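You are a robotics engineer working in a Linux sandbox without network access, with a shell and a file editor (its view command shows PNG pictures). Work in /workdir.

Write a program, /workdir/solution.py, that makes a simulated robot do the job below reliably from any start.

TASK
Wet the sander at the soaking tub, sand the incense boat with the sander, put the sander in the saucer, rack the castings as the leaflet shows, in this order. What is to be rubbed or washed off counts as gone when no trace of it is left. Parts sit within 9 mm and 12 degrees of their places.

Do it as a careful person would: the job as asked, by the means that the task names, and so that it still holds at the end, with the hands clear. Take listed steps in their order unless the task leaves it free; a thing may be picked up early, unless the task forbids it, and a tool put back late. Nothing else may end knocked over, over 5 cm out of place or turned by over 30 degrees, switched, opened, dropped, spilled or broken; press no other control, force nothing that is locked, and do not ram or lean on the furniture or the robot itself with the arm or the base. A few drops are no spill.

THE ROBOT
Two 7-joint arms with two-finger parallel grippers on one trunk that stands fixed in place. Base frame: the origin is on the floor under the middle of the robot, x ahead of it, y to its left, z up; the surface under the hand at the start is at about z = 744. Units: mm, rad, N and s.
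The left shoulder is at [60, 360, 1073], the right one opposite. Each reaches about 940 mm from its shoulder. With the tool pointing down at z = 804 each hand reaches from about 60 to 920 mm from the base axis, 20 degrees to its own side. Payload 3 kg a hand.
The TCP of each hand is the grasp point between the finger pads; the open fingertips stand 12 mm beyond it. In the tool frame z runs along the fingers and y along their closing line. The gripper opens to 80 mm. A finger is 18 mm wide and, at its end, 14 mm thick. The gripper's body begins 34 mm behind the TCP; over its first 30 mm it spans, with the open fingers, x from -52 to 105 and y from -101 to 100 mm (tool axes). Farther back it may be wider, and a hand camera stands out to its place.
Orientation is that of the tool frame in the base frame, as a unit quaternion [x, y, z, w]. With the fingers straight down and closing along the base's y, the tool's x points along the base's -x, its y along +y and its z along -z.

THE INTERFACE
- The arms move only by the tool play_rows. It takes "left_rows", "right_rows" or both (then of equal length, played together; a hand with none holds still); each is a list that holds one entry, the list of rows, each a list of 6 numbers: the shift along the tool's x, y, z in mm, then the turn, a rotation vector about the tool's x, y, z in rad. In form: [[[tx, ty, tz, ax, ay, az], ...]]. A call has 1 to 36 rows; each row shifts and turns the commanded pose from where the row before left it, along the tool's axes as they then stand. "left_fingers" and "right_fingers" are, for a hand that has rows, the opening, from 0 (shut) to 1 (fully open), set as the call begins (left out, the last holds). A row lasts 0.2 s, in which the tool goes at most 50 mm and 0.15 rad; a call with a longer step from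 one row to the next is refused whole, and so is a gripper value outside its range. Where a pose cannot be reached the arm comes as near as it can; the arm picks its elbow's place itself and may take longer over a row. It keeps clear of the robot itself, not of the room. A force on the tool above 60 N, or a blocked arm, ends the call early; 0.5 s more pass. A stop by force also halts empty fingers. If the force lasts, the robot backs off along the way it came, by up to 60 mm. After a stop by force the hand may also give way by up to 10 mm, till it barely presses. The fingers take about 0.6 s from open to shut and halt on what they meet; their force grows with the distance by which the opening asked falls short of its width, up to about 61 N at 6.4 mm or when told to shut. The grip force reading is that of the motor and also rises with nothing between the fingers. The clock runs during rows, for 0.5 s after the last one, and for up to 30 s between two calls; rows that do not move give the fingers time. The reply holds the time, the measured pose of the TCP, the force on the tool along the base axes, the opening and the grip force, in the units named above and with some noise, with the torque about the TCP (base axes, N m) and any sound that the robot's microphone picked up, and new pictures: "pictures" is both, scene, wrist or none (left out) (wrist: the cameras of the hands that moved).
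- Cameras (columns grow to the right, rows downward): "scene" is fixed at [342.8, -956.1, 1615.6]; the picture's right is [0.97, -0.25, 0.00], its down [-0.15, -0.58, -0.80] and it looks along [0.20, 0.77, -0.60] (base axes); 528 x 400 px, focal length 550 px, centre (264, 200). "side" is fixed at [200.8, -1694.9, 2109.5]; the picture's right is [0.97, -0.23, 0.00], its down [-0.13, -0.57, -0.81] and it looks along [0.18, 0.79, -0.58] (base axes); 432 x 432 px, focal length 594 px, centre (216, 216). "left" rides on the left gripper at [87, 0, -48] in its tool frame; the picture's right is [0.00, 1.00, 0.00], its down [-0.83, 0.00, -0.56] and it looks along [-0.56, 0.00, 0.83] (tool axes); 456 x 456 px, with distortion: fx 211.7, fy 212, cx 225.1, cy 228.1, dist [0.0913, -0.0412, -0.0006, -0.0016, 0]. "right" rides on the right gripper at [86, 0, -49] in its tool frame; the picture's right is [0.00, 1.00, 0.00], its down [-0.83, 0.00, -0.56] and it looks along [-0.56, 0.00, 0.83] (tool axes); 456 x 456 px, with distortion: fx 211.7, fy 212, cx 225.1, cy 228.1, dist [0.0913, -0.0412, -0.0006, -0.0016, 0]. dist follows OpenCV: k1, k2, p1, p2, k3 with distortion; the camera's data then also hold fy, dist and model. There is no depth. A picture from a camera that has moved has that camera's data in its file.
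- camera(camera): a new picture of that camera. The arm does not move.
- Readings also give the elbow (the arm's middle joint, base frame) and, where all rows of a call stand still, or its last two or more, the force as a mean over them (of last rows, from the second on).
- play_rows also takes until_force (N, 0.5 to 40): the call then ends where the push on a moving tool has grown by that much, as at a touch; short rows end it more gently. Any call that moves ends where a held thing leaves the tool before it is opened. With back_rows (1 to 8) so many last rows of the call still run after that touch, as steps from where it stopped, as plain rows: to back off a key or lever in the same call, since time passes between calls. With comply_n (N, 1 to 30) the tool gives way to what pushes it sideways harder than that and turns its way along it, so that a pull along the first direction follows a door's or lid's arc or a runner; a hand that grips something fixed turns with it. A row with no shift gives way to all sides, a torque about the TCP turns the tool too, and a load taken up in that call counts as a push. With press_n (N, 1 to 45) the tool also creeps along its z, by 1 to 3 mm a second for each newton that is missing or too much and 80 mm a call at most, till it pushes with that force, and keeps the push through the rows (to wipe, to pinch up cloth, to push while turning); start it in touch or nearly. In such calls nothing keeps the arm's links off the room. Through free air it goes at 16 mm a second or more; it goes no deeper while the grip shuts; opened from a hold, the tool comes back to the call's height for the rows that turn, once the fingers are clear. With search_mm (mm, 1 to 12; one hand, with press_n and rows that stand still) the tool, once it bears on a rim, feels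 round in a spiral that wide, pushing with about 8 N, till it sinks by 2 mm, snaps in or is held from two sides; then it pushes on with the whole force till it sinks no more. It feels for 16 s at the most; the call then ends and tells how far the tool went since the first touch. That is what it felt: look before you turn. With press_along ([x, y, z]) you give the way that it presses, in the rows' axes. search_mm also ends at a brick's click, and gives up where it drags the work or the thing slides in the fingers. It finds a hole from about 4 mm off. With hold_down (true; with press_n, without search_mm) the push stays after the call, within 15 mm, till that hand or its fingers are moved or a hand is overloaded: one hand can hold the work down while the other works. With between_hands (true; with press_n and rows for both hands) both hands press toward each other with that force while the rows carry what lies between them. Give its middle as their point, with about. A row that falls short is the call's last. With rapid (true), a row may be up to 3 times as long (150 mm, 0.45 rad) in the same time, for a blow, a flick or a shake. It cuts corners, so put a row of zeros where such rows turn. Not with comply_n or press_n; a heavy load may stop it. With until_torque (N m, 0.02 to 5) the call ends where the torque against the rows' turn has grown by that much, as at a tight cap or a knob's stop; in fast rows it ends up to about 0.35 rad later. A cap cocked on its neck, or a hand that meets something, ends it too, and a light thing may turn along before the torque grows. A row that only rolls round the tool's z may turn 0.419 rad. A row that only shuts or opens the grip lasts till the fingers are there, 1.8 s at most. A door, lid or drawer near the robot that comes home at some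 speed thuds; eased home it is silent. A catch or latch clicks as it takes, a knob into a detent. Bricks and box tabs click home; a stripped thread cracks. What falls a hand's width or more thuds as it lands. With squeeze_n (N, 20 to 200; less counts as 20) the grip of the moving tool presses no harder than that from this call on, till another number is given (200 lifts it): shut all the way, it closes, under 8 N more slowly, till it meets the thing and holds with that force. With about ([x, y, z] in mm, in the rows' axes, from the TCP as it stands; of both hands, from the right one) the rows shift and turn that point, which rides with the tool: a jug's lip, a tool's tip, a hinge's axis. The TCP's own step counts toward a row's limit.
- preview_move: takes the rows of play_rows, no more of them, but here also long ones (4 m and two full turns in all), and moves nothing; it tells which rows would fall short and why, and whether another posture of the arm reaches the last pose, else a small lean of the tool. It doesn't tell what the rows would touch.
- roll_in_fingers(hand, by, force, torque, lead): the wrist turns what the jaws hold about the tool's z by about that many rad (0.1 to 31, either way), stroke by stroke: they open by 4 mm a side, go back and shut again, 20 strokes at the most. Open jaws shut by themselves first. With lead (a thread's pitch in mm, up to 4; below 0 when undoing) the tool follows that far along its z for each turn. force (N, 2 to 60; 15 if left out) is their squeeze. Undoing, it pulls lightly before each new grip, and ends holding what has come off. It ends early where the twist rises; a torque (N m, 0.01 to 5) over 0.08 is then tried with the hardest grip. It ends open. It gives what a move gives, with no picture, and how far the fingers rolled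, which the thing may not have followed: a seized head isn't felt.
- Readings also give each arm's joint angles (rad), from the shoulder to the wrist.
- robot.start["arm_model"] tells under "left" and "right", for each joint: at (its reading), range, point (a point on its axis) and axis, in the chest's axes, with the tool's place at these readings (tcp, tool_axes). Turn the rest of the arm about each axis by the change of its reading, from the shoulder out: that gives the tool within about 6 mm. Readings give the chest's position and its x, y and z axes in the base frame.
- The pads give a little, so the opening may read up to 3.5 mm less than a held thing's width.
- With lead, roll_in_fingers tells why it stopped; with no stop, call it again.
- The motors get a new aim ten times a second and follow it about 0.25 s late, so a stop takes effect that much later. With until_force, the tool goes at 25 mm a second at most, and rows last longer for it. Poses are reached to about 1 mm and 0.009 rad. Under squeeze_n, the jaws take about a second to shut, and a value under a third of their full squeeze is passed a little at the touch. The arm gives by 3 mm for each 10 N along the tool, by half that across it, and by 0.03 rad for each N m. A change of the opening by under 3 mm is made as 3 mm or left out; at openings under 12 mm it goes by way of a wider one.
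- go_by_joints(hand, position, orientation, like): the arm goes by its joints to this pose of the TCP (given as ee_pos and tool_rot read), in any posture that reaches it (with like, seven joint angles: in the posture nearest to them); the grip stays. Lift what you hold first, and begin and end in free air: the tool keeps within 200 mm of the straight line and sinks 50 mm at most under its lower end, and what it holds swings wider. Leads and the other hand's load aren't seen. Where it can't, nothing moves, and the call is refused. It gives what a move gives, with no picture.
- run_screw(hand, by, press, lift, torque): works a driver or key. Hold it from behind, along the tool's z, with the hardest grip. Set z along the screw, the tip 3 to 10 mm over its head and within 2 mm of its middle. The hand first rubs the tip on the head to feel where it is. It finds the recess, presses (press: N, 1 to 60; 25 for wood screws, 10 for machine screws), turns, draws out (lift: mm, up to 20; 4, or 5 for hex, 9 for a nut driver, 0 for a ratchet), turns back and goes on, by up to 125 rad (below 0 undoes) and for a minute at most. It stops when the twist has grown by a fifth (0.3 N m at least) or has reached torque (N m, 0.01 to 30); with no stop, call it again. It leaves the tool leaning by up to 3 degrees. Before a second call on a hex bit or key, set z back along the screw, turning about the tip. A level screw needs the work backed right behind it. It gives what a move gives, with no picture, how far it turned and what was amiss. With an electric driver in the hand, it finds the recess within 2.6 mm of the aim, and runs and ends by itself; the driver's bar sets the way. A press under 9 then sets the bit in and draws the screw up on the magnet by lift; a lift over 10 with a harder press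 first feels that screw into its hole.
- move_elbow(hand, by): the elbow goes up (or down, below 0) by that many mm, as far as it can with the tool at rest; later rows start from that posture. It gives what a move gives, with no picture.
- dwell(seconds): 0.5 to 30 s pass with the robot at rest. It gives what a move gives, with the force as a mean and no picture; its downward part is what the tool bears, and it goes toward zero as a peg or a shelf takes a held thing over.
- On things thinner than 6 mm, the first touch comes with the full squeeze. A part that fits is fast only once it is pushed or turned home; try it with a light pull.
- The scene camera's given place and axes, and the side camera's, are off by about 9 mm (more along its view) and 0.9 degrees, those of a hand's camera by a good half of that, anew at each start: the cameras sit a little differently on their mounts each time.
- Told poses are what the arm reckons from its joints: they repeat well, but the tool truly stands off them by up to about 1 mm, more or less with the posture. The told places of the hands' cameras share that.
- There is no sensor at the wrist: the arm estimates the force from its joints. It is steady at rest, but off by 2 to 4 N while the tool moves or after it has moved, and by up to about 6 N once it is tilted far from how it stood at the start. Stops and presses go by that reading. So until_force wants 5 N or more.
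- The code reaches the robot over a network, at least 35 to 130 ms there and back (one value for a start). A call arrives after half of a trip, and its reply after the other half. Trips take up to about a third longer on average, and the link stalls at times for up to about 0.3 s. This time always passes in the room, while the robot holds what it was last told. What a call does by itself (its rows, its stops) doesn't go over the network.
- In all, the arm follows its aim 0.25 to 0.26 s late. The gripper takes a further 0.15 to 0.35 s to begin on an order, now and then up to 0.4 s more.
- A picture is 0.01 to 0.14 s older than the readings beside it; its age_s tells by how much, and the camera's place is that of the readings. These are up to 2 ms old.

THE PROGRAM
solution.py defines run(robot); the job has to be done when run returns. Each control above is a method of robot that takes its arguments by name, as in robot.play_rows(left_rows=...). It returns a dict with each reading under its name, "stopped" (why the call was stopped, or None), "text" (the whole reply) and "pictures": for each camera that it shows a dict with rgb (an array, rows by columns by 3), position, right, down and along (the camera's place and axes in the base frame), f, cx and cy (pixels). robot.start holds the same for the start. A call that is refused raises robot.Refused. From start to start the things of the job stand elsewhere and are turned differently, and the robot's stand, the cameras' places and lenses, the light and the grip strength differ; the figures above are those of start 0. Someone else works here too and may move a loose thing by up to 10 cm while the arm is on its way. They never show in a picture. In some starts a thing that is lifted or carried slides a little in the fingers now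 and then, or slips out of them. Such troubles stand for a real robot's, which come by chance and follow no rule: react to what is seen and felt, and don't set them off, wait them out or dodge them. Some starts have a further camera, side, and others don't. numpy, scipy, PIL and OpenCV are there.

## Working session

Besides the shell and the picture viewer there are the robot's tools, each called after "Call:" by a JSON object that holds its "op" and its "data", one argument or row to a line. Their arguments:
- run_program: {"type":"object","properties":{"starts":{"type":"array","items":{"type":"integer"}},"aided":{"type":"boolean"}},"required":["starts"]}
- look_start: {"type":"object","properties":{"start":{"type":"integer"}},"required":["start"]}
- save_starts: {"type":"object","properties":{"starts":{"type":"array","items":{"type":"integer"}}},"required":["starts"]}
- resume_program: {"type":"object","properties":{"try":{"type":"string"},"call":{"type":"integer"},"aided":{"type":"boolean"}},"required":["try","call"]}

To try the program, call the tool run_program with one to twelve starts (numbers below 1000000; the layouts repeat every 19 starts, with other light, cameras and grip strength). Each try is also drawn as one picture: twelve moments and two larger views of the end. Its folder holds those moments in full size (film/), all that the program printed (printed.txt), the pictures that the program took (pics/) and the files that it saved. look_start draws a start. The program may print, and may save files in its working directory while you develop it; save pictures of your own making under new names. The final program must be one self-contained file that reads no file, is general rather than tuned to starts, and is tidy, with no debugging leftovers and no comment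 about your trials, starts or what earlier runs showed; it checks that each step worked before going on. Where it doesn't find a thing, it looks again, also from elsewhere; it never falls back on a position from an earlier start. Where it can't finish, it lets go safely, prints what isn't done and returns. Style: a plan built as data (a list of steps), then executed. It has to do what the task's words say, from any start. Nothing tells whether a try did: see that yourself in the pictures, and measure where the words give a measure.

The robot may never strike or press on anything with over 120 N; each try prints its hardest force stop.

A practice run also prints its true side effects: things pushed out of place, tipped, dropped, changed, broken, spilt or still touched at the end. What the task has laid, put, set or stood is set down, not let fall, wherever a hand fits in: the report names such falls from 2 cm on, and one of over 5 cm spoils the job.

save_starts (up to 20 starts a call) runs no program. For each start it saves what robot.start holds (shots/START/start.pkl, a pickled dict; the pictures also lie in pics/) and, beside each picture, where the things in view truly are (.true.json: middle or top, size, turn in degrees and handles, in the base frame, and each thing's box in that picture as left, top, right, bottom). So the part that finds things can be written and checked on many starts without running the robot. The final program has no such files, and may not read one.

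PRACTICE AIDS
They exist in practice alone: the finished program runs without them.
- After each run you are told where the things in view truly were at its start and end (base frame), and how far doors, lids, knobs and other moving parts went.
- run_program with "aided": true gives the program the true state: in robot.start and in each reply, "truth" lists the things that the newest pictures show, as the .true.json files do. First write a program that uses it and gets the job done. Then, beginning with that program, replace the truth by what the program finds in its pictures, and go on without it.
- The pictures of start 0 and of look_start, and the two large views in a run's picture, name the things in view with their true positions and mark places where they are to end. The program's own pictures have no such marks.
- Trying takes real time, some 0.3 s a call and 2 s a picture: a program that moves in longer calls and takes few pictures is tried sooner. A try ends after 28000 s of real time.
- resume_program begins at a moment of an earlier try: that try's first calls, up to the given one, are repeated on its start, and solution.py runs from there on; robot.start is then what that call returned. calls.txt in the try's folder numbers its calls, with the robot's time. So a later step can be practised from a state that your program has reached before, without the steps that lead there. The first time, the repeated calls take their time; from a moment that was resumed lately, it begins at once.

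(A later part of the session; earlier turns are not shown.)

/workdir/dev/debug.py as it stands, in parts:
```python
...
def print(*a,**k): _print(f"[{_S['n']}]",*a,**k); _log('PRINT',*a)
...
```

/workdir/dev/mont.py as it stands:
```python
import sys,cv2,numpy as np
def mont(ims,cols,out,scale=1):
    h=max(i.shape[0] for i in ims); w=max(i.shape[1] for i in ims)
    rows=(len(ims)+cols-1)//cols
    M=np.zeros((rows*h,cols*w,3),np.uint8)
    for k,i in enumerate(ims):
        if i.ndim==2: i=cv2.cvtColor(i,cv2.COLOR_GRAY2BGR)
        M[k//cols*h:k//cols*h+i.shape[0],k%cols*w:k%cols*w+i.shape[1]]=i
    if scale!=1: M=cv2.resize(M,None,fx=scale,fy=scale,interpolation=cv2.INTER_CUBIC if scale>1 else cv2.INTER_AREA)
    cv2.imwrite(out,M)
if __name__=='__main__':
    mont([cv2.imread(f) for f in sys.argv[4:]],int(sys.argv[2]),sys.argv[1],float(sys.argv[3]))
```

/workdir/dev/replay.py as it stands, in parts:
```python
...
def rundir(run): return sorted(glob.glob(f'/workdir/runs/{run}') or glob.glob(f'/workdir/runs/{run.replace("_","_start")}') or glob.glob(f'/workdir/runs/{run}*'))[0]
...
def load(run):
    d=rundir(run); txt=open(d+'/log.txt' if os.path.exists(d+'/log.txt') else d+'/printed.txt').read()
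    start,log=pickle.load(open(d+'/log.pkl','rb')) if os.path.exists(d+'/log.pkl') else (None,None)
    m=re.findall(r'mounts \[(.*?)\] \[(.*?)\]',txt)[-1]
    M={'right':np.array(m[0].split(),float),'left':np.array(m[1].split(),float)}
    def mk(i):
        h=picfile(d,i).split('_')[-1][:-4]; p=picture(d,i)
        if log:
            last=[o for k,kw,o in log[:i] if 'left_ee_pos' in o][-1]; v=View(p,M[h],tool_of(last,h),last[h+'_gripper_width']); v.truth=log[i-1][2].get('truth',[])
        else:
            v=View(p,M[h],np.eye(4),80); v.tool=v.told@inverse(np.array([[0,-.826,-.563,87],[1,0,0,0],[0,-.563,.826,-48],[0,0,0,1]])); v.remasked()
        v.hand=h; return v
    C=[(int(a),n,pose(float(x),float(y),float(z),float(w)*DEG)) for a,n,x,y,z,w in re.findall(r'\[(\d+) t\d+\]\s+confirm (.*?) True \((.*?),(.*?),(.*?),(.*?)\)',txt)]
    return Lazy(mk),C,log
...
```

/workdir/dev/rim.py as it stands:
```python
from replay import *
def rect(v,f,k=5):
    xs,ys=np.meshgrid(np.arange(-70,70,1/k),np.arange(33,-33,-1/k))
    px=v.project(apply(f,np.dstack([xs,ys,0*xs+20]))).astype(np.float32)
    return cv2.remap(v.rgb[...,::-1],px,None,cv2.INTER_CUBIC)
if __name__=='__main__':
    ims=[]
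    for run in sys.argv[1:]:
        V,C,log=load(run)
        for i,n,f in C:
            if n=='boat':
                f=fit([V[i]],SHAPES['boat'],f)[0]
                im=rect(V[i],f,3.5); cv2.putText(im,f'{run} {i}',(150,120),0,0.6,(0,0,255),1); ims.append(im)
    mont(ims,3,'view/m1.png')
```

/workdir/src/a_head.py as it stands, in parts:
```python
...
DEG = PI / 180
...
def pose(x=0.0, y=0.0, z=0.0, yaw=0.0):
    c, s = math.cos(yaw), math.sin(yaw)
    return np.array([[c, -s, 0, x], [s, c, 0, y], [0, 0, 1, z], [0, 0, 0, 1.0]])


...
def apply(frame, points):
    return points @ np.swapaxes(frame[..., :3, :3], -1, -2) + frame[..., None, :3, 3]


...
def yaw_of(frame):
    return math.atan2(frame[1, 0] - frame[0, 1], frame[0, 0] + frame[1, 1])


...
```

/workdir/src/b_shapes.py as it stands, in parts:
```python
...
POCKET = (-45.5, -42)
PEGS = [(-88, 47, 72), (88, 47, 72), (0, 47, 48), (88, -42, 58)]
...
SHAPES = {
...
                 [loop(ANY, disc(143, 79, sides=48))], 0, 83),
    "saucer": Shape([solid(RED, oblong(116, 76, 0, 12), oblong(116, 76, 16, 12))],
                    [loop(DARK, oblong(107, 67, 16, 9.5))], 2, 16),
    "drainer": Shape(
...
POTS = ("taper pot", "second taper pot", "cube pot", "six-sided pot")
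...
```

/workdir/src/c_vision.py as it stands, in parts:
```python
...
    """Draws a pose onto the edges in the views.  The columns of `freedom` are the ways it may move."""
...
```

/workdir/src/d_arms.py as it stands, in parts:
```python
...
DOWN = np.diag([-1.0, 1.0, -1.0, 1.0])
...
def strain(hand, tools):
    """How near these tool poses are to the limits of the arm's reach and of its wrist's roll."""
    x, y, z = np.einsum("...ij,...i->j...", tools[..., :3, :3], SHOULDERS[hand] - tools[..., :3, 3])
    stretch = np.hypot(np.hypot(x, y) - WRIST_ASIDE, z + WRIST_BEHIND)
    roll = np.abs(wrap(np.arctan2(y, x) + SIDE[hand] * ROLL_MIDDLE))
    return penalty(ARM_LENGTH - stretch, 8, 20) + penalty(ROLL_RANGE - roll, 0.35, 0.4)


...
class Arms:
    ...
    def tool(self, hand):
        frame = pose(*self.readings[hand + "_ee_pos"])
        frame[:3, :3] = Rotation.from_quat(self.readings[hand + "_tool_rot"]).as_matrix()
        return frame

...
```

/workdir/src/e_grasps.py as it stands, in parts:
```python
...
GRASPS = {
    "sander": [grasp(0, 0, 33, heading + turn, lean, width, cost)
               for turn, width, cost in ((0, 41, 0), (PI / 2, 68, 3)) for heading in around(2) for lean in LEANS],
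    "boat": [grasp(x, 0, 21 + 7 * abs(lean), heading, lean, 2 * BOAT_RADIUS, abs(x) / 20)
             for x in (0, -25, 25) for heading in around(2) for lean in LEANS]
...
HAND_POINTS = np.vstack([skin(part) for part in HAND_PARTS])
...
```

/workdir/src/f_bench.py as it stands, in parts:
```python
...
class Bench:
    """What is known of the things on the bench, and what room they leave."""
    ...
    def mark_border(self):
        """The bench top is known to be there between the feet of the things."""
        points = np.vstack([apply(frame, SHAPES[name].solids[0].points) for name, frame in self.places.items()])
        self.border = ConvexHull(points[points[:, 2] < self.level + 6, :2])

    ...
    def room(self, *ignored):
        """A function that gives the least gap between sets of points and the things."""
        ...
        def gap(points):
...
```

```bash
cd /workdir && python3 dev/t5.py 3 2>&1 | tail -3; cat > dev/t6.py <<'E'
from lib import *
L=pickle.load(open('dev/layouts.pkl','rb'))
B=Bench(); B.places=dict(L[3][0]); B.level=B.places['tub'][2,3]; B.places['leaflet']=pose(1029,-65,B.level,-85*DEG); B.mark_border()
D=B.places['drainer']; B.places['boat']=D@pose(*POCKET,13)
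for n,p in zip(POTS[:2],PEGS): B.places[n]=D@pose(*p[:2],18)
G=GRASPS['cube pot']; goal=D@pose(0,47,18); gap=B.room('cube pot')
for g in G:
    t=goal@g.tool
    if np.isfinite(strain('right',t)): print(g.tool[2,3]-44,round(math.asin(g.tool[2,0])/DEG),round(yaw_of(t@DOWN)/DEG),strain('right',t).round(1),gap(apply(t,HAND_POINTS)).round(1))
print(len(HAND_POINTS))
E
python3 dev/t6.py; cat > dev/rim2.py <<'E'
from rim import *
ims=[]
for run in sys.argv[1:]:
    V,C,log=load(run); txt=open(rundir(run)+'/log.txt').read()
    holds=[int(x) for x in re.findall(r'\[(\d+) t\d+\] take \w+ boat w56 z-2',txt)]
    B=[(i,f) for i,n,f in C if n=='boat']
    sel=[[b for b in B if b[0]>h+12][:2][-1] for h in holds if [b for b in B if b[0]>h+12]]+[B[-1]]
    for i,f in sel[:3]:
        f=fit([V[i]],SHAPES['boat'],f)[0]
        im=rect(V[i],f,3.5); cv2.putText(im,f'{run} {i}',(150,120),0,0.6,(0,0,255),1); ims.append(im)
mont(ims,3,'view/m1.png')
E
rm -f view/m1.png; python3 dev/rim2.py 011_2 011_3 011_4 011_5
```

```text
    frames = [pose(*spot, SIDE[hand] * PI / 2 + turn * DEG) for spot in spots for turn in range(-45, 46, 15)]
                          ~~~~^^^^^^
KeyError: 'l'
-14.0 -10 -1 2.5 -6.5
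-14.0 -20 -1 0.8 -7.4
-14.0 10 179 3.8 -6.5
-14.0 20 179 2.0 -7.4
-9.0 -10 -1 2.3 -1.5
-9.0 -20 -1 0.8 -2.4
-9.0 10 179 3.6 -1.5
-9.0 20 179 2.0 -2.4
-3.0 -10 -1 2.2 3.2
-3.0 -20 -1 0.8 1.1
-3.0 10 179 3.4 3.2
-3.0 20 179 2.0 1.1
3.0 -10 -1 2.0 9.2
3.0 -20 -1 0.8 6.5
3.0 10 179 3.3 9.2
3.0 20 179 2.0 6.5
664
```

View /workdir/view/m1.png

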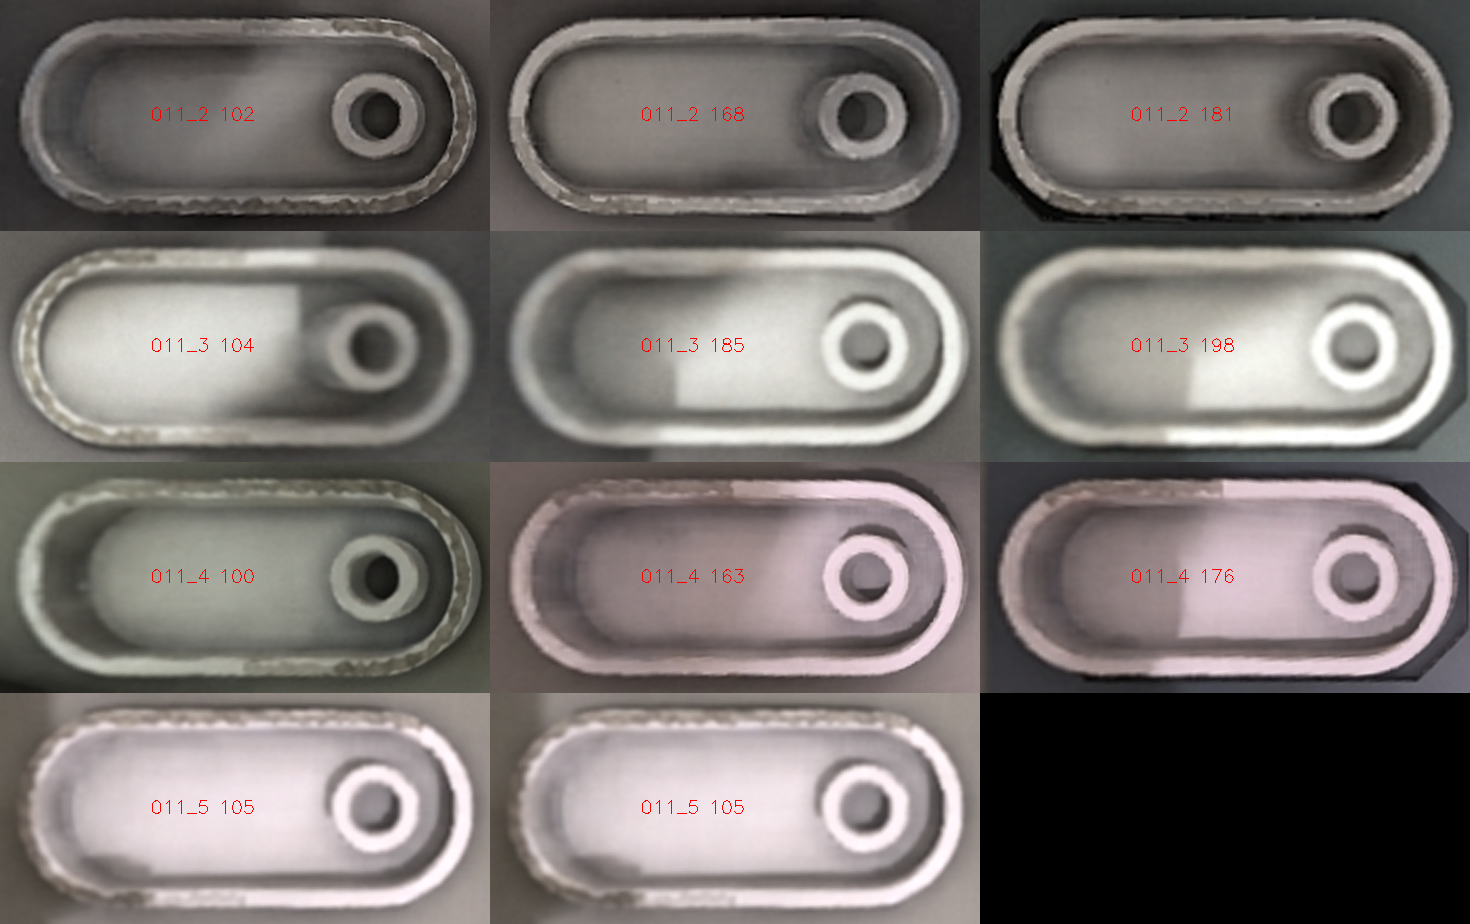

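```bash
cd /workdir && ls && ls src dev && cat src/a_head.py src/b_shapes.py src/c_vision.py
```

```text
dev
pics
runs
shots
solution.py
src
start0
view
dev:
adj.pkl
base.py
build.sh
crop.py
debug.py
j7.py
layouts.pkl
lib.py
meas.py
mont.py
mounts.pkl
pics.py
replay.py
rim.py
rim2.py
sift.py
sub.py
summ.py
t1.py
t2.py
t3.py
t4.py
t5.py
t6.py

src:
a_head.py
b_shapes.py
c_vision.py
d_arms.py
e_grasps.py
f_bench.py
g_sight.py
h_job.py
"""Wet-sand the incense boat, put the sander away and rack the castings.

The hand cameras are calibrated on the spot and every thing is located by fitting its outline
to their pictures.  Grasps and paths are chosen against a height map of what was found.
Lengths are in mm, angles in rad; a pose is a 4 x 4 matrix in the base frame.
"""
import functools
import itertools
import math
from collections import namedtuple

import cv2
import numpy as np
from scipy.optimize import least_squares
from scipy.spatial import ConvexHull
from scipy.spatial.transform import Rotation

PI = math.pi
DEG = PI / 180
UP = np.array([0.0, 0.0, 1.0])
HANDS = ("left", "right")


class Setback(Exception):
    """Something did not go as planned; the step looks again and starts over."""


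# ---------------------------------------------------------------- poses

def pose(x=0.0, y=0.0, z=0.0, yaw=0.0):
    c, s = math.cos(yaw), math.sin(yaw)
    return np.array([[c, -s, 0, x], [s, c, 0, y], [0, 0, 1, z], [0, 0, 0, 1.0]])


def turned(rx=0.0, ry=0.0, rz=0.0):
    out = np.eye(4)
    out[:3, :3] = cv2.Rodrigues(np.array([rx, ry, rz], float))[0]
    return out


def inverse(frame):
    return np.linalg.inv(frame)


def apply(frame, points):
    return points @ np.swapaxes(frame[..., :3, :3], -1, -2) + frame[..., None, :3, 3]


def raised(frame, by):
    return pose(z=by) @ frame


def nudged(frame, step):
    """The pose shifted by step[:3] and turned about its own origin by step[3:]."""
    out = turned(*step[3:]) @ frame
    out[:3, 3] = frame[:3, 3] + step[:3]
    return out


def yaw_of(frame):
    return math.atan2(frame[1, 0] - frame[0, 1], frame[0, 0] + frame[1, 1])


def tilt_of(frame):
    return math.acos(np.clip(frame[2, 2], -1, 1))


def wrap(angle, period=2 * PI):
    return (angle + period / 2) % period - period / 2


def unit(vectors):
    return vectors / (np.linalg.norm(vectors, axis=-1, keepdims=True) + 1e-12)


def apart(a, b):
    """Distance and angle between two poses."""
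    angle = math.acos(np.clip(((a[:3, :3] * b[:3, :3]).sum() - 1) / 2, -1, 1))
    return float(np.linalg.norm(a[:3, 3] - b[:3, 3])), angle


# ---------------------------------------------------------------- shapes

# How the inside of an outline differs from its outside: lighter, redder, yellower.
LIGHT, DARK, ANY = (1.0, 0.0, 0.0), (-1.0, 0.0, 0.0), (0.0, 0.0, 0.0)
RED, YELLOW, BLUE, SLATE = (0.0, 0.6, 0.15), (0.0, 0.15, 0.45), (0.0, -0.25, -0.3), (-0.3, -1.2, -0.6)

Solid = namedtuple("Solid", "points planes cue")
Loop = namedtuple("Loop", "points normal cue")
Shape = namedtuple("Shape", "solids loops symmetry height")


def disc(radius, z, x=0.0, y=0.0, sides=24, stretch=1.0):
    a = PI / 2 + np.arange(sides) * 2 * PI / sides
    return np.c_[x + radius * np.cos(a), y + stretch * radius * np.sin(a), np.full(sides, z)]


def oblong(length, width, z, cut=0.0, x=0.0, y=0.0):
    a, b = length / 2, width / 2
    half = [(a, b - cut), (a - cut, b), (cut - a, b), (-a, b - cut)] if cut else [(a, b), (-a, b)]
    return np.array([(x + s * u, y + s * v, z) for s in (1, -1) for u, v in half])


def stadium(reach, radius, z):
    a = np.linspace(-PI / 2, PI / 2, 11)
    end = np.c_[reach + radius * np.cos(a), radius * np.sin(a), np.full(len(a), z)]
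    return np.vstack([end, end * [-1, -1, 1]])


def solid(cue, *outlines):
    """The convex body around some outlines."""
    points = np.vstack(outlines)
    return Solid(points, np.unique(ConvexHull(points).equations.round(3), axis=0), cue)


def loop(cue, points):
    """A flat outline, seen from the side from which it runs anticlockwise."""
    return Loop(points, unit(np.cross(points, np.roll(points, -1, 0)).sum(0)), cue)


def pot(outline, height, symmetry):
    """A pot that stands mouth down; outline(inset, z) is its cross-section."""
    body = solid(LIGHT, outline(0, 0), outline(0, height - 2), outline(1.5, height))
    loops = [loop(LIGHT, outline(1, height)), loop(LIGHT, outline(0, 0)[::-1]), loop(DARK, outline(6, 0)[::-1])]
    return Shape([body], loops, symmetry, height)


def on_leaflet(points):
    return apply(pose(0, -95, 2) @ turned(rx=62 * DEG) @ pose(0, 148.5), points)


TUB_RADIUS, TUB_FLOOR, WATER = 151, 4, 32
DECK, RIBS, POCKET_FLOOR, SAUCER_FLOOR = 16, 18, 13, 3.5
POCKET = (-45.5, -42)
PEGS = [(-88, 47, 72), (88, 47, 72), (0, 47, 48), (88, -42, 58)]
BOAT_REACH, BOAT_RADIUS, BOAT_WALL = 37, 28, 5.5

SHAPES = {
    "tub": Shape([solid(BLUE, disc(118, 0, sides=48), disc(TUB_RADIUS, 79, sides=48), disc(151, 81, sides=48))],
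                 [loop(ANY, disc(143, 79, sides=48))], 0, 83),
    "saucer": Shape([solid(RED, oblong(116, 76, 0, 12), oblong(116, 76, 16, 12))],
                    [loop(DARK, oblong(107, 67, 16, 9.5))], 2, 16),
    "drainer": Shape(
        [solid(SLATE, oblong(260, 175, 0, 8), oblong(260, 175, DECK, 8))]
        + [solid(YELLOW, disc(13, DECK, x, y, 16), disc(13, top - 13, x, y, 16), disc(6, top, x, y, 16))
           for x, y, top in PEGS],
        [loop(DARK, oblong(238, 5.5, DECK, y=y)) for y in (28, 66)]
        + [loop(DARK, oblong(5.5, 70, DECK, x=x, y=-42)) for x in (69, 107)]
        + [loop(DARK, oblong(137, 63, DECK, 17, *POCKET))], 1, 72),
    "leaflet": Shape([solid(LIGHT, on_leaflet(oblong(420, 297, 0)), on_leaflet(oblong(420, 297, -2)))],
                     [loop(DARK, on_leaflet(oblong(134, 90, 0, 4, 126, -82)))], 1, 265),
    "sander": Shape(
        [solid(DARK, oblong(69, 41.5, 0, 1), oblong(69, 41.5, 9, 1), oblong(66.5, 39.5, 37, 2), oblong(64, 35, 40, 2))],
        [loop(LIGHT, np.array([(-8, -8.5, 40), (-8, 8.7, 40), (-11.7, 8.7, 40), (-19.3, -2, 40), (-19.3, -5, 40),
                               (-12, -5, 40), (-12, -8.5, 40)]))]
        + [loop(LIGHT, disc(6.2, 40, x, 0, 12, 1.46)) for x in (0.4, 13.5)], 1, 40),
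    "boat": Shape([solid(ANY, stadium(BOAT_REACH, 27.5, 0), stadium(BOAT_REACH, 28.4, 19))],
                  [loop(LIGHT, stadium(BOAT_REACH, 28.4, 19)), loop(DARK, stadium(BOAT_REACH, 22.2, 20)),
                   loop(LIGHT, disc(12.5, 19.5, BOAT_REACH, sides=20)),
                   loop(DARK, disc(6.8, 19.5, BOAT_REACH, sides=14))], 1, 20),
    "taper pot": pot(lambda inset, z: disc(25 - inset, z), 68, 0),
    "cube pot": pot(lambda inset, z: oblong(48 - 2 * inset, 48 - 2 * inset, z, 3.5), 44, 4),
    "six-sided pot": pot(lambda inset, z: disc((25 - inset) / math.cos(PI / 6), z, sides=6), 54, 6),
}
SHAPES["second taper pot"] = SHAPES["taper pot"]
POTS = ("taper pot", "second taper pot", "cube pot", "six-sided pot")


@functools.lru_cache
def outline_points(name):
    """Points around the foot and the top of a thing."""
    corners = SHAPES[name].solids[0].points
    return np.vstack([corners, (corners + np.roll(corners, 1, 0)) / 2, corners * [0, 1, 1]])


def block(xs, ys, zs):
    return np.array(list(itertools.product(xs, ys, zs)), float)


def finger_parts(opening):
    """Corner points of the fingers' convex parts, in the tool frame."""
    w = opening / 2
    parts = [block((-9, 9), (w, w + 14.5), (12, -7)),
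             np.vstack([block((-9, 9), (w + 4, w + 15), (-7,)), block((-10.5, 10.5), (w + 8, w + 26), (-24,))]),
             block((-10.5, 10.5), (w + 2, w + 26), (-24, -34))]
    return parts + [part * [1, -1, 1] for part in parts]


BACK_BOX_X, BACK_BOX_Z = 53, 47
HAND_PARTS = [
    np.vstack([block((-19, 19), (-96, 96), (-34,)), block((-27, 27), (-104, 104), (-100,))]),
    block((-BACK_BOX_X, -20), (-17, 17), (-BACK_BOX_Z, -83)),
    apply(pose(95, 0, -61) @ turned(ry=-34 * DEG), block((-14, 14), (-14, 14), (14, -14))),
    apply(pose(55, 0, -82) @ turned(ry=-22 * DEG), block((-32, 32), (-6, 6), (6, -6))),
    block((-44, 44), (-90, 90), (-105, -150)),
]


# ---------------------------------------------------------------- pictures

class View:
    """One picture of a hand camera.  `mount` is the camera's error (mm, mrad), shared by its views."""

    def __init__(self, picture, mount, tool, opening):
        self.rgb, self.mount, self.tool, self.opening = picture["rgb"], mount, tool, opening
        self.told = np.eye(4)
        self.told[:3] = np.array([picture[k] for k in ("right", "down", "along", "position")], float).T
        self.focal = np.array([picture["f"], picture.get("fy", picture["f"])])
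        self.centre = np.array([picture["cx"], picture["cy"]])
        self.dist = np.array(picture.get("dist", np.zeros(5)), float)
        r, g, b = np.log(cv2.GaussianBlur(self.rgb.astype(np.float32), (0, 0), 0.7) + 20).transpose(2, 0, 1)
        self.colour = np.dstack([0.3 * r + 0.55 * g + 0.15 * b, r - g, (r + g) / 2 - b])
        self.open = np.zeros(self.rgb.shape[:2], np.uint8)
        self.remasked()

    def remasked(self):
        """Masks the hand itself, as the camera on its present mount sees it."""
        self.open[4:-4, 4:-4] = 1
        palm = block((-19, 19), (-55, 55), (-34, -45))
        self.cover([apply(self.tool, part) for part in finger_parts(self.opening) + [palm]])
        return self

    def camera(self):
        return self.told @ pose(*self.mount[:3]) @ turned(*self.mount[3:] / 1000)

    def to_pixels(self, local):
        xy = np.clip(local[..., :2] / np.maximum(local[..., 2:], 1.0), -1.35, 1.35)
        x, y = xy[..., 0], xy[..., 1]
        k1, k2, p1, p2, k3 = self.dist
        r2 = np.minimum(x * x + y * y, 2.6)
        gain = 1 + r2 * (k1 + r2 * (k2 + r2 * k3))
        bent = np.stack([x * gain + 2 * p1 * x * y + p2 * (r2 + 2 * x * x),
                         y * gain + 2 * p2 * x * y + p1 * (r2 + 2 * y * y)], -1)
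        return bent * self.focal + self.centre

    def project(self, points):
        return self.to_pixels(apply(inverse(self.camera()), points))

    def directions(self, pixels):
        """Unit rays through some pixels, in the camera's frame."""
        matrix = np.array([[self.focal[0], 0, self.centre[0]], [0, self.focal[1], self.centre[1]], [0, 0, 1]])
        flat = cv2.undistortPoints(pixels[:, None].astype(float), matrix, self.dist)[:, 0]
        return unit(np.c_[flat, np.ones(len(flat))])

    def cover(self, parts):
        """Ignores the pixels behind these convex parts."""
        for points in parts:
            outline = cv2.convexHull(self.project(points).round().astype(np.int32))
            cv2.fillConvexPoly(self.open, outline, 0)
            cv2.polylines(self.open, [outline], True, 0, 7)

    def shows(self, pixels):
        columns, rows = np.moveaxis(pixels.round().astype(int), -1, 0)
        return self.open[rows.clip(0, self.open.shape[0] - 1), columns.clip(0, self.open.shape[1] - 1)] > 0

    def sample(self, pixels):
        return cv2.remap(self.colour, pixels.astype(np.float32), None, cv2.INTER_LINEAR,
                         borderMode=cv2.BORDER_REPLICATE)


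def mount_from_features(views):
    """The mount error that best explains the features which one camera's views have in common."""
    sift = cv2.SIFT_create(contrastThreshold=0.015)
    found = []
    for view in views:
        keys, codes = sift.detectAndCompute(cv2.cvtColor(view.rgb, cv2.COLOR_RGB2GRAY), view.open)
        if len(keys) > 1:
            found.append((view, view.directions(np.array([k.pt for k in keys]) - 0.25), codes))
    pairs = [(a.told, b.told, rays_a[m.queryIdx], rays_b[m.trainIdx])
             for (a, rays_a, codes_a), (b, rays_b, codes_b) in itertools.combinations(found, 2)
             for m, second in cv2.BFMatcher().knnMatch(codes_a, codes_b, k=2)
             if m.distance < 0.75 * second.distance and rays_a[m.queryIdx] @ rays_b[m.trainIdx] < 0.9995]
    if len(pairs) < 30:
        raise Setback("too few features to calibrate a hand camera")
    told_a, told_b, rays_a, rays_b = map(np.array, zip(*pairs))

    def misses(mount):
        error = pose(*mount[:3]) @ turned(*mount[3:] / 1000)
        a, b = told_a @ error, told_b @ error
        r, s = np.einsum("nij,nj->ni", a[:, :3, :3], rays_a), np.einsum("nij,nj->ni", b[:, :3, :3], rays_b)
        m, n = np.cross(b[:, :3, 3] - a[:, :3, 3], r), np.cross(b[:, :3, 3] - a[:, :3, 3], s)
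        pixels = views[0].focal[0] * (m * s).sum(1) / np.sqrt((m * m).sum(1) + (n * n).sum(1) + 1e-9)
        return np.r_[pixels, mount / 40]

    mount = np.zeros(6)
    for scale in (6, 2, 0.5):
        mount = least_squares(misses, mount, loss="cauchy", f_scale=scale).x
    return mount


# ---------------------------------------------------------------- outlines in pictures

Edges = namedtuple("Edges", "points along cues")
Match = namedtuple("Match", "view points normals pixels offsets strengths share")


def edges_of(shape, frame, eye, spacing):
    """Points on the outlines that show from `eye`; seen from there, the inside is on their left."""
    outlines = []
    for body in shape.solids:
        points = apply(frame, body.points)
        ahead = unit(points.mean(0) - eye)
        right = unit(np.cross(ahead, [0.6, 0.8, 0.01]))
        flat = (points - eye) @ np.c_[right, np.cross(right, ahead)] / np.maximum((points - eye) @ ahead, 1)[:, None]
        order = cv2.convexHull((flat / np.abs(flat).max()).astype(np.float32), returnPoints=False)[:, 0]
        outlines.append((points[order], body.cue))
    for ring in shape.loops:
        points = apply(frame, ring.points)
        if frame[:3, :3] @ ring.normal @ unit(eye - points.mean(0)) > 0.15:
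            outlines.append((points, ring.cue))
    parts = []
    for points, cue in outlines:
        sides = np.roll(points, -1, 0) - points
        ends = np.r_[0, np.cumsum(np.linalg.norm(sides, axis=1))]
        count = max(8, int(ends[-1] / spacing))
        at = np.interp((np.arange(count) + 0.5) * ends[-1] / count, ends, np.arange(len(ends)))
        side = at.astype(int)
        parts.append((points[side] + (at - side)[:, None] * sides[side], unit(sides[side]), np.tile(cue, (count, 1))))
    return Edges(*map(np.vstack, zip(*parts)))


def span_of(shape):
    return float(np.linalg.norm(np.ptp(shape.solids[0].points, axis=0)))


def hidden(points, eye, screens):
    """Which points lie behind one of the (solid, pose) screens."""
    out = np.zeros(len(points), bool)
    for body, frame in screens:
        local = apply(inverse(frame), np.vstack([points, eye])) @ body.planes[:, :3].T + body.planes[:, 3] + 0.8
        start, change = local[:-1], local[-1] - local[:-1]
        cross = -start / np.where(np.abs(change) < 1e-6, 1e-6, change)
        enter = np.where(change < 0, cross, 0).max(1).clip(0, None)
        out |= enter < np.where(change >= 0, cross, 1).min(1).clip(None, 1)
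    return out


def contrast(slopes, cues):
    """How strongly colour slopes (last axis) speak for edges with these cues."""
    signed = (slopes * cues).sum(-1)
    plain = np.sqrt(slopes[..., 0] ** 2 + 0.3 * (slopes[..., 1] ** 2 + slopes[..., 2] ** 2))
    grey = (cues[..., 1] == 0) & (cues[..., 2] == 0)
    return np.maximum(signed, plain * np.where(grey, np.where(cues[..., 0] == 0, 1.0, 0.2), 0.0))


def match_edges(view, shape, frame, slack, hide=None):
    """Looks up to `slack` mm to both sides of the outline for the edges in the picture."""
    eye = view.camera()[:3, 3]
    edges = edges_of(shape, frame, eye, np.clip(span_of(shape) / 35, 3, 12))
    pixels = view.project(edges.points)
    seen = view.shows(pixels)
    if len(shape.solids) > 1:
        seen &= ~hidden(edges.points, eye, [(body, frame) for body in shape.solids[1:]])
    if hide is not None:
        seen &= ~hide(edges.points, eye)
    if seen.sum() < 6:
        return None
    points, along, cues, pixels = edges.points[seen], edges.along[seen], edges.cues[seen], pixels[seen]
    tangents = unit(view.project(points + along) - pixels)
    normals = np.c_[tangents[:, 1], -tangents[:, 0]]
    window = np.maximum(slack * view.focal[0] / np.linalg.norm(points - eye, axis=1), 1.5)[:, None]
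    steps = np.arange(-math.ceil(window.max()) - 2, math.ceil(window.max()) + 2.1, 0.5)
    lines = pixels[:, None] + steps[:, None] * normals[:, None]
    before, on, after = (view.sample(lines + side * tangents[:, None]) for side in (-1.5, 0, 1.5))
    profile = (before + on + after) / 3
    strength = contrast(profile[:, 2:] - profile[:, :-2], cues[:, None])
    sideways = (after - before)[:, 1:-1] / 3
    straight = strength > 1.5 * np.maximum(contrast(sideways, cues[:, None]), contrast(-sideways, cues[:, None]))
    left, mid, right = strength[:, :-2], strength[:, 1:-1], strength[:, 2:]
    offsets = steps[2:-2] + 0.25 * (right - left) / np.maximum(2 * mid - left - right, 1e-6)
    sure = mid ** 2 / (mid ** 2 + 0.02 ** 2) * ((mid >= left) & (mid > right) & straight[:, 1:-1])
    merit = sure * mid ** 0.3 * np.exp(-(steps[2:-2] / window) ** 2) * (np.abs(steps[2:-2]) <= window + 0.5)
    rows, best = np.arange(len(points)), merit.argmax(1)
    strengths = sure[rows, best] * (merit[rows, best] > 0)
    return Match(view, points, normals, pixels, np.where(strengths > 0, offsets[rows, best], 0), strengths, seen.mean())


def pull_of(match, slack):
    """For each matched point: pixels across its edge per mm of shift, and a robust weight."""
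    slopes = np.stack([((match.view.project(match.points + 0.1 * axis) - match.pixels) * match.normals).sum(1) / 0.1
                       for axis in np.eye(3)], 1)
    scale = np.maximum(0.4 * slack * np.linalg.norm(slopes, axis=1), 0.7)
    return slopes, match.strengths / (1 + (match.offsets / scale) ** 2) / (1 + 0.25 * (slopes ** 2).sum(1))


def agreement(matches):
    """Share of the outline's points that lie on an edge in the pictures, from 0 to 1."""
    if not matches or max(m.share for m in matches) < 0.2:
        return 0.0
    hits = []
    for m in matches:
        per_mm = m.view.focal[0] / np.linalg.norm(m.points - m.view.told[:3, 3], axis=1)
        hits.append(m.strengths * np.exp(-(m.offsets / np.maximum(1.5, 1.5 * per_mm)) ** 4))
    return float(np.concatenate(hits).sum() / (sum(map(len, hits)) + 4))


SLACKS = (6, 4, 3, 2, 1.5)
FLAT = np.diag([30, 30, 0, 0, 0, 0.5])
LOOSE = np.diag([30, 30, 10, 0.2, 0.2, 0.5])


def fit(views, shape, frame, freedom=FLAT, slacks=SLACKS, hide=None):
    """Draws a pose onto the edges in the views.  The columns of `freedom` are the ways it may move."""
    gone = np.zeros(freedom.shape[1])
    for slack in slacks:
        normal, pull = np.eye(len(gone)), -gone
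        for match in filter(None, (match_edges(view, shape, frame, slack, hide) for view in views)):
            slopes, weights = pull_of(match, slack)
            rows = np.c_[slopes, np.cross(match.points - frame[:3, 3], slopes)] @ freedom
            normal, pull = normal + rows.T * weights @ rows, pull + rows.T @ (weights * match.offsets)
        step = np.linalg.solve(normal, pull)
        gone, frame = gone + step, nudged(frame, freedom @ step)
    return frame, agreement(list(filter(None, (match_edges(view, shape, frame, 1.5, hide) for view in views))))


def scan(view, shape, rest, low, high, count):
    """The likeliest poses of a thing that rests like `rest`, at any turn, between two corners."""
    span = span_of(shape)
    cell = 2.0 if span < 200 else 3.0 if span < 400 else 5.0
    pad = int(span / 2 / cell) + 20
    columns, rows = (int(n) for n in (np.subtract(high, low) / (2 * cell)) + 1)
    xs, ys = np.meshgrid(low[0] + cell * np.arange(-pad, 2 * columns + pad),
                         low[1] + cell * np.arange(-pad, 2 * rows + pad))
    planes, maps = {}, {}

    def evidence(level, cue, sector):
        if level not in planes:
            pixels = view.project(np.dstack([xs, ys, np.full(xs.shape, rest[2, 3] + level * 2 * cell)]))
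            flat = cv2.GaussianBlur(view.sample(pixels), (0, 0), 0.6)
            planes[level] = (cv2.Sobel(flat, -1, 1, 0) / 8, cv2.Sobel(flat, -1, 0, 1) / 8, view.shows(pixels))
        if (level, cue) not in maps:
            weights = np.float32(cue if any(cue) else LIGHT)
            dx, dy = planes[level][0] @ weights, planes[level][1] @ weights
            size = np.sqrt(dx * dx + dy * dy + 0.015 ** 2)
            maps[level, cue] = (dx / size, dy / size)
        if (level, cue, sector) not in maps:
            dx, dy = maps[level, cue]
            facing = dx * math.cos(sector * PI / 12) + dy * math.sin(sector * PI / 12)
            facing = np.square(np.square(np.maximum(facing, 0) if any(cue) else facing))
            maps[level, cue, sector] = np.where(planes[level][2], cv2.dilate((facing * 100).astype(np.uint8), None), 35)
        return maps[level, cue, sector]

    upright = rest[2, 2] > 0.99
    period = 2 * PI / max(shape.symmetry, 1) if upright else 2 * PI
    yaws = [0.0] if upright and not shape.symmetry else np.arange(0, period, 5 * cell / span)
    edges = edges_of(shape, rest, rest[:3, 3] + 1500 * UP, span / 14)
    levels = np.round((edges.points[:, 2] - rest[2, 3]) / (2 * cell)).astype(int)
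    best, best_yaw = np.zeros((rows, columns), np.uint16), np.zeros((rows, columns))
    for yaw in yaws:
        cells = np.round(apply(pose(yaw=yaw), edges.points)[:, :2] / cell).astype(int) + pad
        sectors = np.round((np.arctan2(edges.along[:, 1], edges.along[:, 0]) + yaw + PI / 2) * 12 / PI).astype(int)
        total = np.zeros((rows, columns), np.uint16)
        for (i, j), level, cue, sector in zip(cells, levels, edges.cues.tolist(), sectors % 24):
            total += evidence(level, tuple(cue), sector)[j:j + 2 * rows:2, i:i + 2 * columns:2]
        best_yaw[total > best] = yaw
        best = np.maximum(best, total)
    found = []
    for _ in range(count):
        j, i = np.unravel_index(best.argmax(), best.shape)
        found.append(pose(low[0] + 2 * cell * i, low[1] + 2 * cell * j, 0, best_yaw[j, i]) @ rest)
        cv2.circle(best, (int(i), int(j)), 3, 0, -1)
    return found


def adjust(views, places, hiders, slack):
    """One joint step for the camera mounts, the things' places and the height that they share."""
    mounts = list({id(view.mount): view.mount for view in views}.values())
    size = 6 * len(mounts) + 3 * len(places) + 1
    normal, pull = np.eye(size) * 0.2, np.zeros(size)
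    for view, (k, (name, frame)) in itertools.product(views, enumerate(places.items())):
        match = match_edges(view, SHAPES[name], frame, slack, hiders[name])
        if match is None or match.strengths.mean() < 0.4:
            continue
        slopes, weights = pull_of(match, slack)
        camera = view.camera()
        m, t = 6 * [mount is view.mount for mount in mounts].index(True), 6 * len(mounts) + 3 * k
        rows = np.zeros((len(slopes), size))
        rows[:, m:m + 3] = -slopes @ view.told[:3, :3]
        rows[:, m + 3:m + 6] = -np.cross(match.points - camera[:3, 3], slopes) @ camera[:3, :3] / 1000
        rows[:, t:t + 2], rows[:, -1] = slopes[:, :2], slopes[:, 2]
        rows[:, t + 2] = np.cross(match.points - frame[:3, 3], slopes)[:, 2] / 100
        normal, pull = normal + rows.T * weights @ rows, pull + rows.T @ (weights * match.offsets)
    step = np.linalg.solve(normal, pull)
    for m, mount in enumerate(mounts):
        mount += step[6 * m:6 * m + 6]
    for name, (dx, dy, turn) in zip(list(places), step[6 * len(mounts):-1].reshape(-1, 3)):
        places[name] = nudged(places[name], np.array([dx, dy, step[-1], 0, 0, turn / 100]))
    return step[-1]
```

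```bash
cd /workdir && cat src/d_arms.py src/e_grasps.py
```

```text
# ---------------------------------------------------------------- arms

SIDE = {"left": 1, "right": -1}
OTHER = {"left": "right", "right": "left"}
SHOULDERS = {hand: np.array([60.0, 360.0 * SIDE[hand], 1073.0]) for hand in HANDS}
ARM_LENGTH, WRIST_BEHIND, WRIST_ASIDE = 719, 207, 88
ROLL_MIDDLE, ROLL_RANGE = PI / 4, 2.86
DOWN = np.diag([-1.0, 1.0, -1.0, 1.0])
STILL = [0.0] * 6
WIDE_OPEN = 80


def pointing(x, y, z, heading=0.0, lean=0.0):
    """A tool pose with the fingers down; the camera looks along `heading` and the hand leans that way."""
    return pose(x, y, z, heading) @ DOWN @ turned(ry=lean)


def bearing(hand, point):
    return math.atan2(point[1] - SHOULDERS[hand][1], point[0] - SHOULDERS[hand][0])


def penalty(margin, least, scale):
    """A cost that grows as a margin shrinks and is endless below the least one."""
    return np.where(margin > least, scale / (np.maximum(margin - least, 0) + scale / 6), np.inf)


def strain(hand, tools):
    """How near these tool poses are to the limits of the arm's reach and of its wrist's roll."""
    x, y, z = np.einsum("...ij,...i->j...", tools[..., :3, :3], SHOULDERS[hand] - tools[..., :3, 3])
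    stretch = np.hypot(np.hypot(x, y) - WRIST_ASIDE, z + WRIST_BEHIND)
    roll = np.abs(wrap(np.arctan2(y, x) + SIDE[hand] * ROLL_MIDDLE))
    return penalty(ARM_LENGTH - stretch, 8, 20) + penalty(ROLL_RANGE - roll, 0.35, 0.4)


def course(hand, start, end, pace):
    """The poses of a straight move, one for each row; the wrist rolls the way that its range allows."""
    def state(tool):
        middle = bearing(hand, tool[:3, 3]) - SIDE[hand] * ROLL_MIDDLE
        heading = middle + wrap(yaw_of(tool @ DOWN) - middle)
        return np.r_[tool[:3, 3], heading, cv2.Rodrigues((pose(yaw=-heading) @ tool @ DOWN)[:3, :3])[0][:, 0]]

    a, b = state(start), state(end)
    count = math.ceil(max(np.linalg.norm((b - a)[:3]) / pace, np.linalg.norm((b - a)[3:]) / 0.12, 1))
    return [pose(*s[:4]) @ turned(*s[4:]) @ DOWN for s in np.linspace(a, b, count + 1)[1:]]


class Arms:
    """The robot's controls in terms of tool poses."""

    def __init__(self, robot):
        self.robot, self.readings = robot, robot.start
        self.mounts = {hand: np.zeros(6) for hand in HANDS}

    def tool(self, hand):
        frame = pose(*self.readings[hand + "_ee_pos"])
        frame[:3, :3] = Rotation.from_quat(self.readings[hand + "_tool_rot"]).as_matrix()
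        return frame

    def opening(self, hand):
        return self.readings[hand + "_gripper_width"]

    def play(self, hand, rows, **options):
        """Plays rows and tells why they were stopped, if they were."""
        for first in range(0, len(rows), 36):
            self.readings = self.robot.play_rows(**{hand + "_rows": [rows[first:first + 36]]}, **options)
            if self.readings["stopped"]:
                break
        return self.readings["stopped"]

    def follow(self, hand, tools, **options):
        steps = [inverse(a) @ b for a, b in zip([self.tool(hand)] + tools, tools)]
        rows = [np.r_[step[:3, 3], cv2.Rodrigues(step[:3, :3])[0][:, 0]].tolist() for step in steps]
        return self.play(hand, rows, **options)

    def move(self, hand, *waypoints, pace=35):
        """Goes through free air and comes to rest."""
        tools = []
        for start, end in zip((self.tool(hand),) + waypoints, waypoints):
            tools += course(hand, start, end, min(pace, 20) if end[2, 3] < start[2, 3] - 5 else pace) + [end]
        stopped = self.follow(hand, tools)
        distance, angle = apart(self.tool(hand), waypoints[-1])
        if stopped or distance > 15 or angle > 0.1:
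            raise Setback(f"the {hand} hand fell short: {stopped or 'out of reach'}")

    def feel(self, hand, target, pace=5):
        """Goes slowly and tells whether the hand met something on its way."""
        return bool(self.follow(hand, course(hand, self.tool(hand), target, pace), until_force=6))

    def fingers(self, hand, opening):
        self.play(hand, [STILL] * 4, **{hand + "_fingers": min(opening / WIDE_OPEN, 1.0)})

    def view(self, hand):
        picture = self.robot.camera(camera=hand)["pictures"][hand]
        return View(picture, self.mounts[hand], self.tool(hand), self.opening(hand))


# ---------------------------------------------------------------- grasps

# `tool` is the tool's pose in the thing's frame; `risk` is the cost of each mm that it is carried so.
Grasp = namedtuple("Grasp", "tool width cost risk")
LEANS = np.array([0, -10, 10, -20, 20]) * DEG
FINGER_ROOM = 22


def grasp(x, y, z, heading, lean, width, cost=0.0, risk=0.0):
    return Grasp(pointing(x, y, z, heading, lean), width, cost + 2.5 * abs(lean), risk)


def around(count):
    return np.arange(count) * 2 * PI / count


def variants(frame, count):
    return [frame @ pose(yaw=yaw) for yaw in around(count)]


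def pot_grasps(name, width, ways):
    return [grasp(0, 0, SHAPES[name].height - depth, heading + PI / 2, lean, width, cost, risk)
            for depth, cost, risk in ((14, 0, 0), (9, 0.4, 0), (3, 1, 0), (-3, 3, 0.04))
            for heading in around(ways) for lean in LEANS]


GRASPS = {
    "sander": [grasp(0, 0, 33, heading + turn, lean, width, cost)
               for turn, width, cost in ((0, 41, 0), (PI / 2, 68, 3)) for heading in around(2) for lean in LEANS],
    "boat": [grasp(x, 0, 21 + 7 * abs(lean), heading, lean, 2 * BOAT_RADIUS, abs(x) / 20)
             for x in (0, -25, 25) for heading in around(2) for lean in LEANS]
    + [grasp(-BOAT_REACH - 25 * math.cos(a), -25 * math.sin(a), 23 + 7 * abs(lean), a + turn, lean, 6.5, 5, 0.02)
       for a in (0, -PI / 6, PI / 6, -PI / 3, PI / 3) for turn in (PI / 2, -PI / 2) for lean in LEANS[:3]],
    "taper pot": pot_grasps("taper pot", 50, 16),
    "second taper pot": pot_grasps("taper pot", 50, 16),
    "cube pot": pot_grasps("cube pot", 48, 4),
    "six-sided pot": pot_grasps("six-sided pot", 50, 6),
}

# At the sanding station x runs along the boat, from the hand that holds it to the hand that sands.
HOLDS = [grasp(-40, 0, 18, 0, -lean * DEG, 2 * BOAT_RADIUS) for lean in (14, 20, 26)]
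SANDING_GRASPS = [grasp(11, 0, 31, PI, -lean * DEG, 41) for lean in (0, 7, 14)]
SANDER_LENGTH, STROKE_END, STROKE_SIDE = 70, 42, 12


def stroke_start(hold, sanding):
    """How near the sander's middle may come to the boat's before the backs of the two hands meet."""
    back = np.linspace((-BACK_BOX_X, 0, -BACK_BOX_Z), (-BACK_BOX_X, 0, -83), 10)
    a, b = apply(hold.tool, back), apply(raised(sanding.tool, SHAPES["boat"].height), back)
    level = np.abs(a[:, None, 2] - b[:, 2]) < 8
    return max(np.max(a[:, None, 0] - b[:, 0], where=level, initial=0) + 6, 18)


def skin(part):
    """Points all over a part with eight corners, sparser toward the wrist."""
    grid = part.reshape(2, 2, 2, 3)
    spacing = 9 + 0.002 * part[:, 2].max() ** 2
    for _ in range(3):
        grid = np.linspace(grid[0], grid[1], 2 + int(np.abs(grid[1] - grid[0]).max() / spacing), axis=2)
    outer = np.ones(grid.shape[:3], bool)
    outer[1:-1, 1:-1, 1:-1] = False
    return grid[outer]


HAND_POINTS = np.vstack([skin(part) for part in HAND_PARTS])


@functools.lru_cache
def finger_points(opening):
    return np.vstack(finger_parts(min(opening, WIDE_OPEN)))
```

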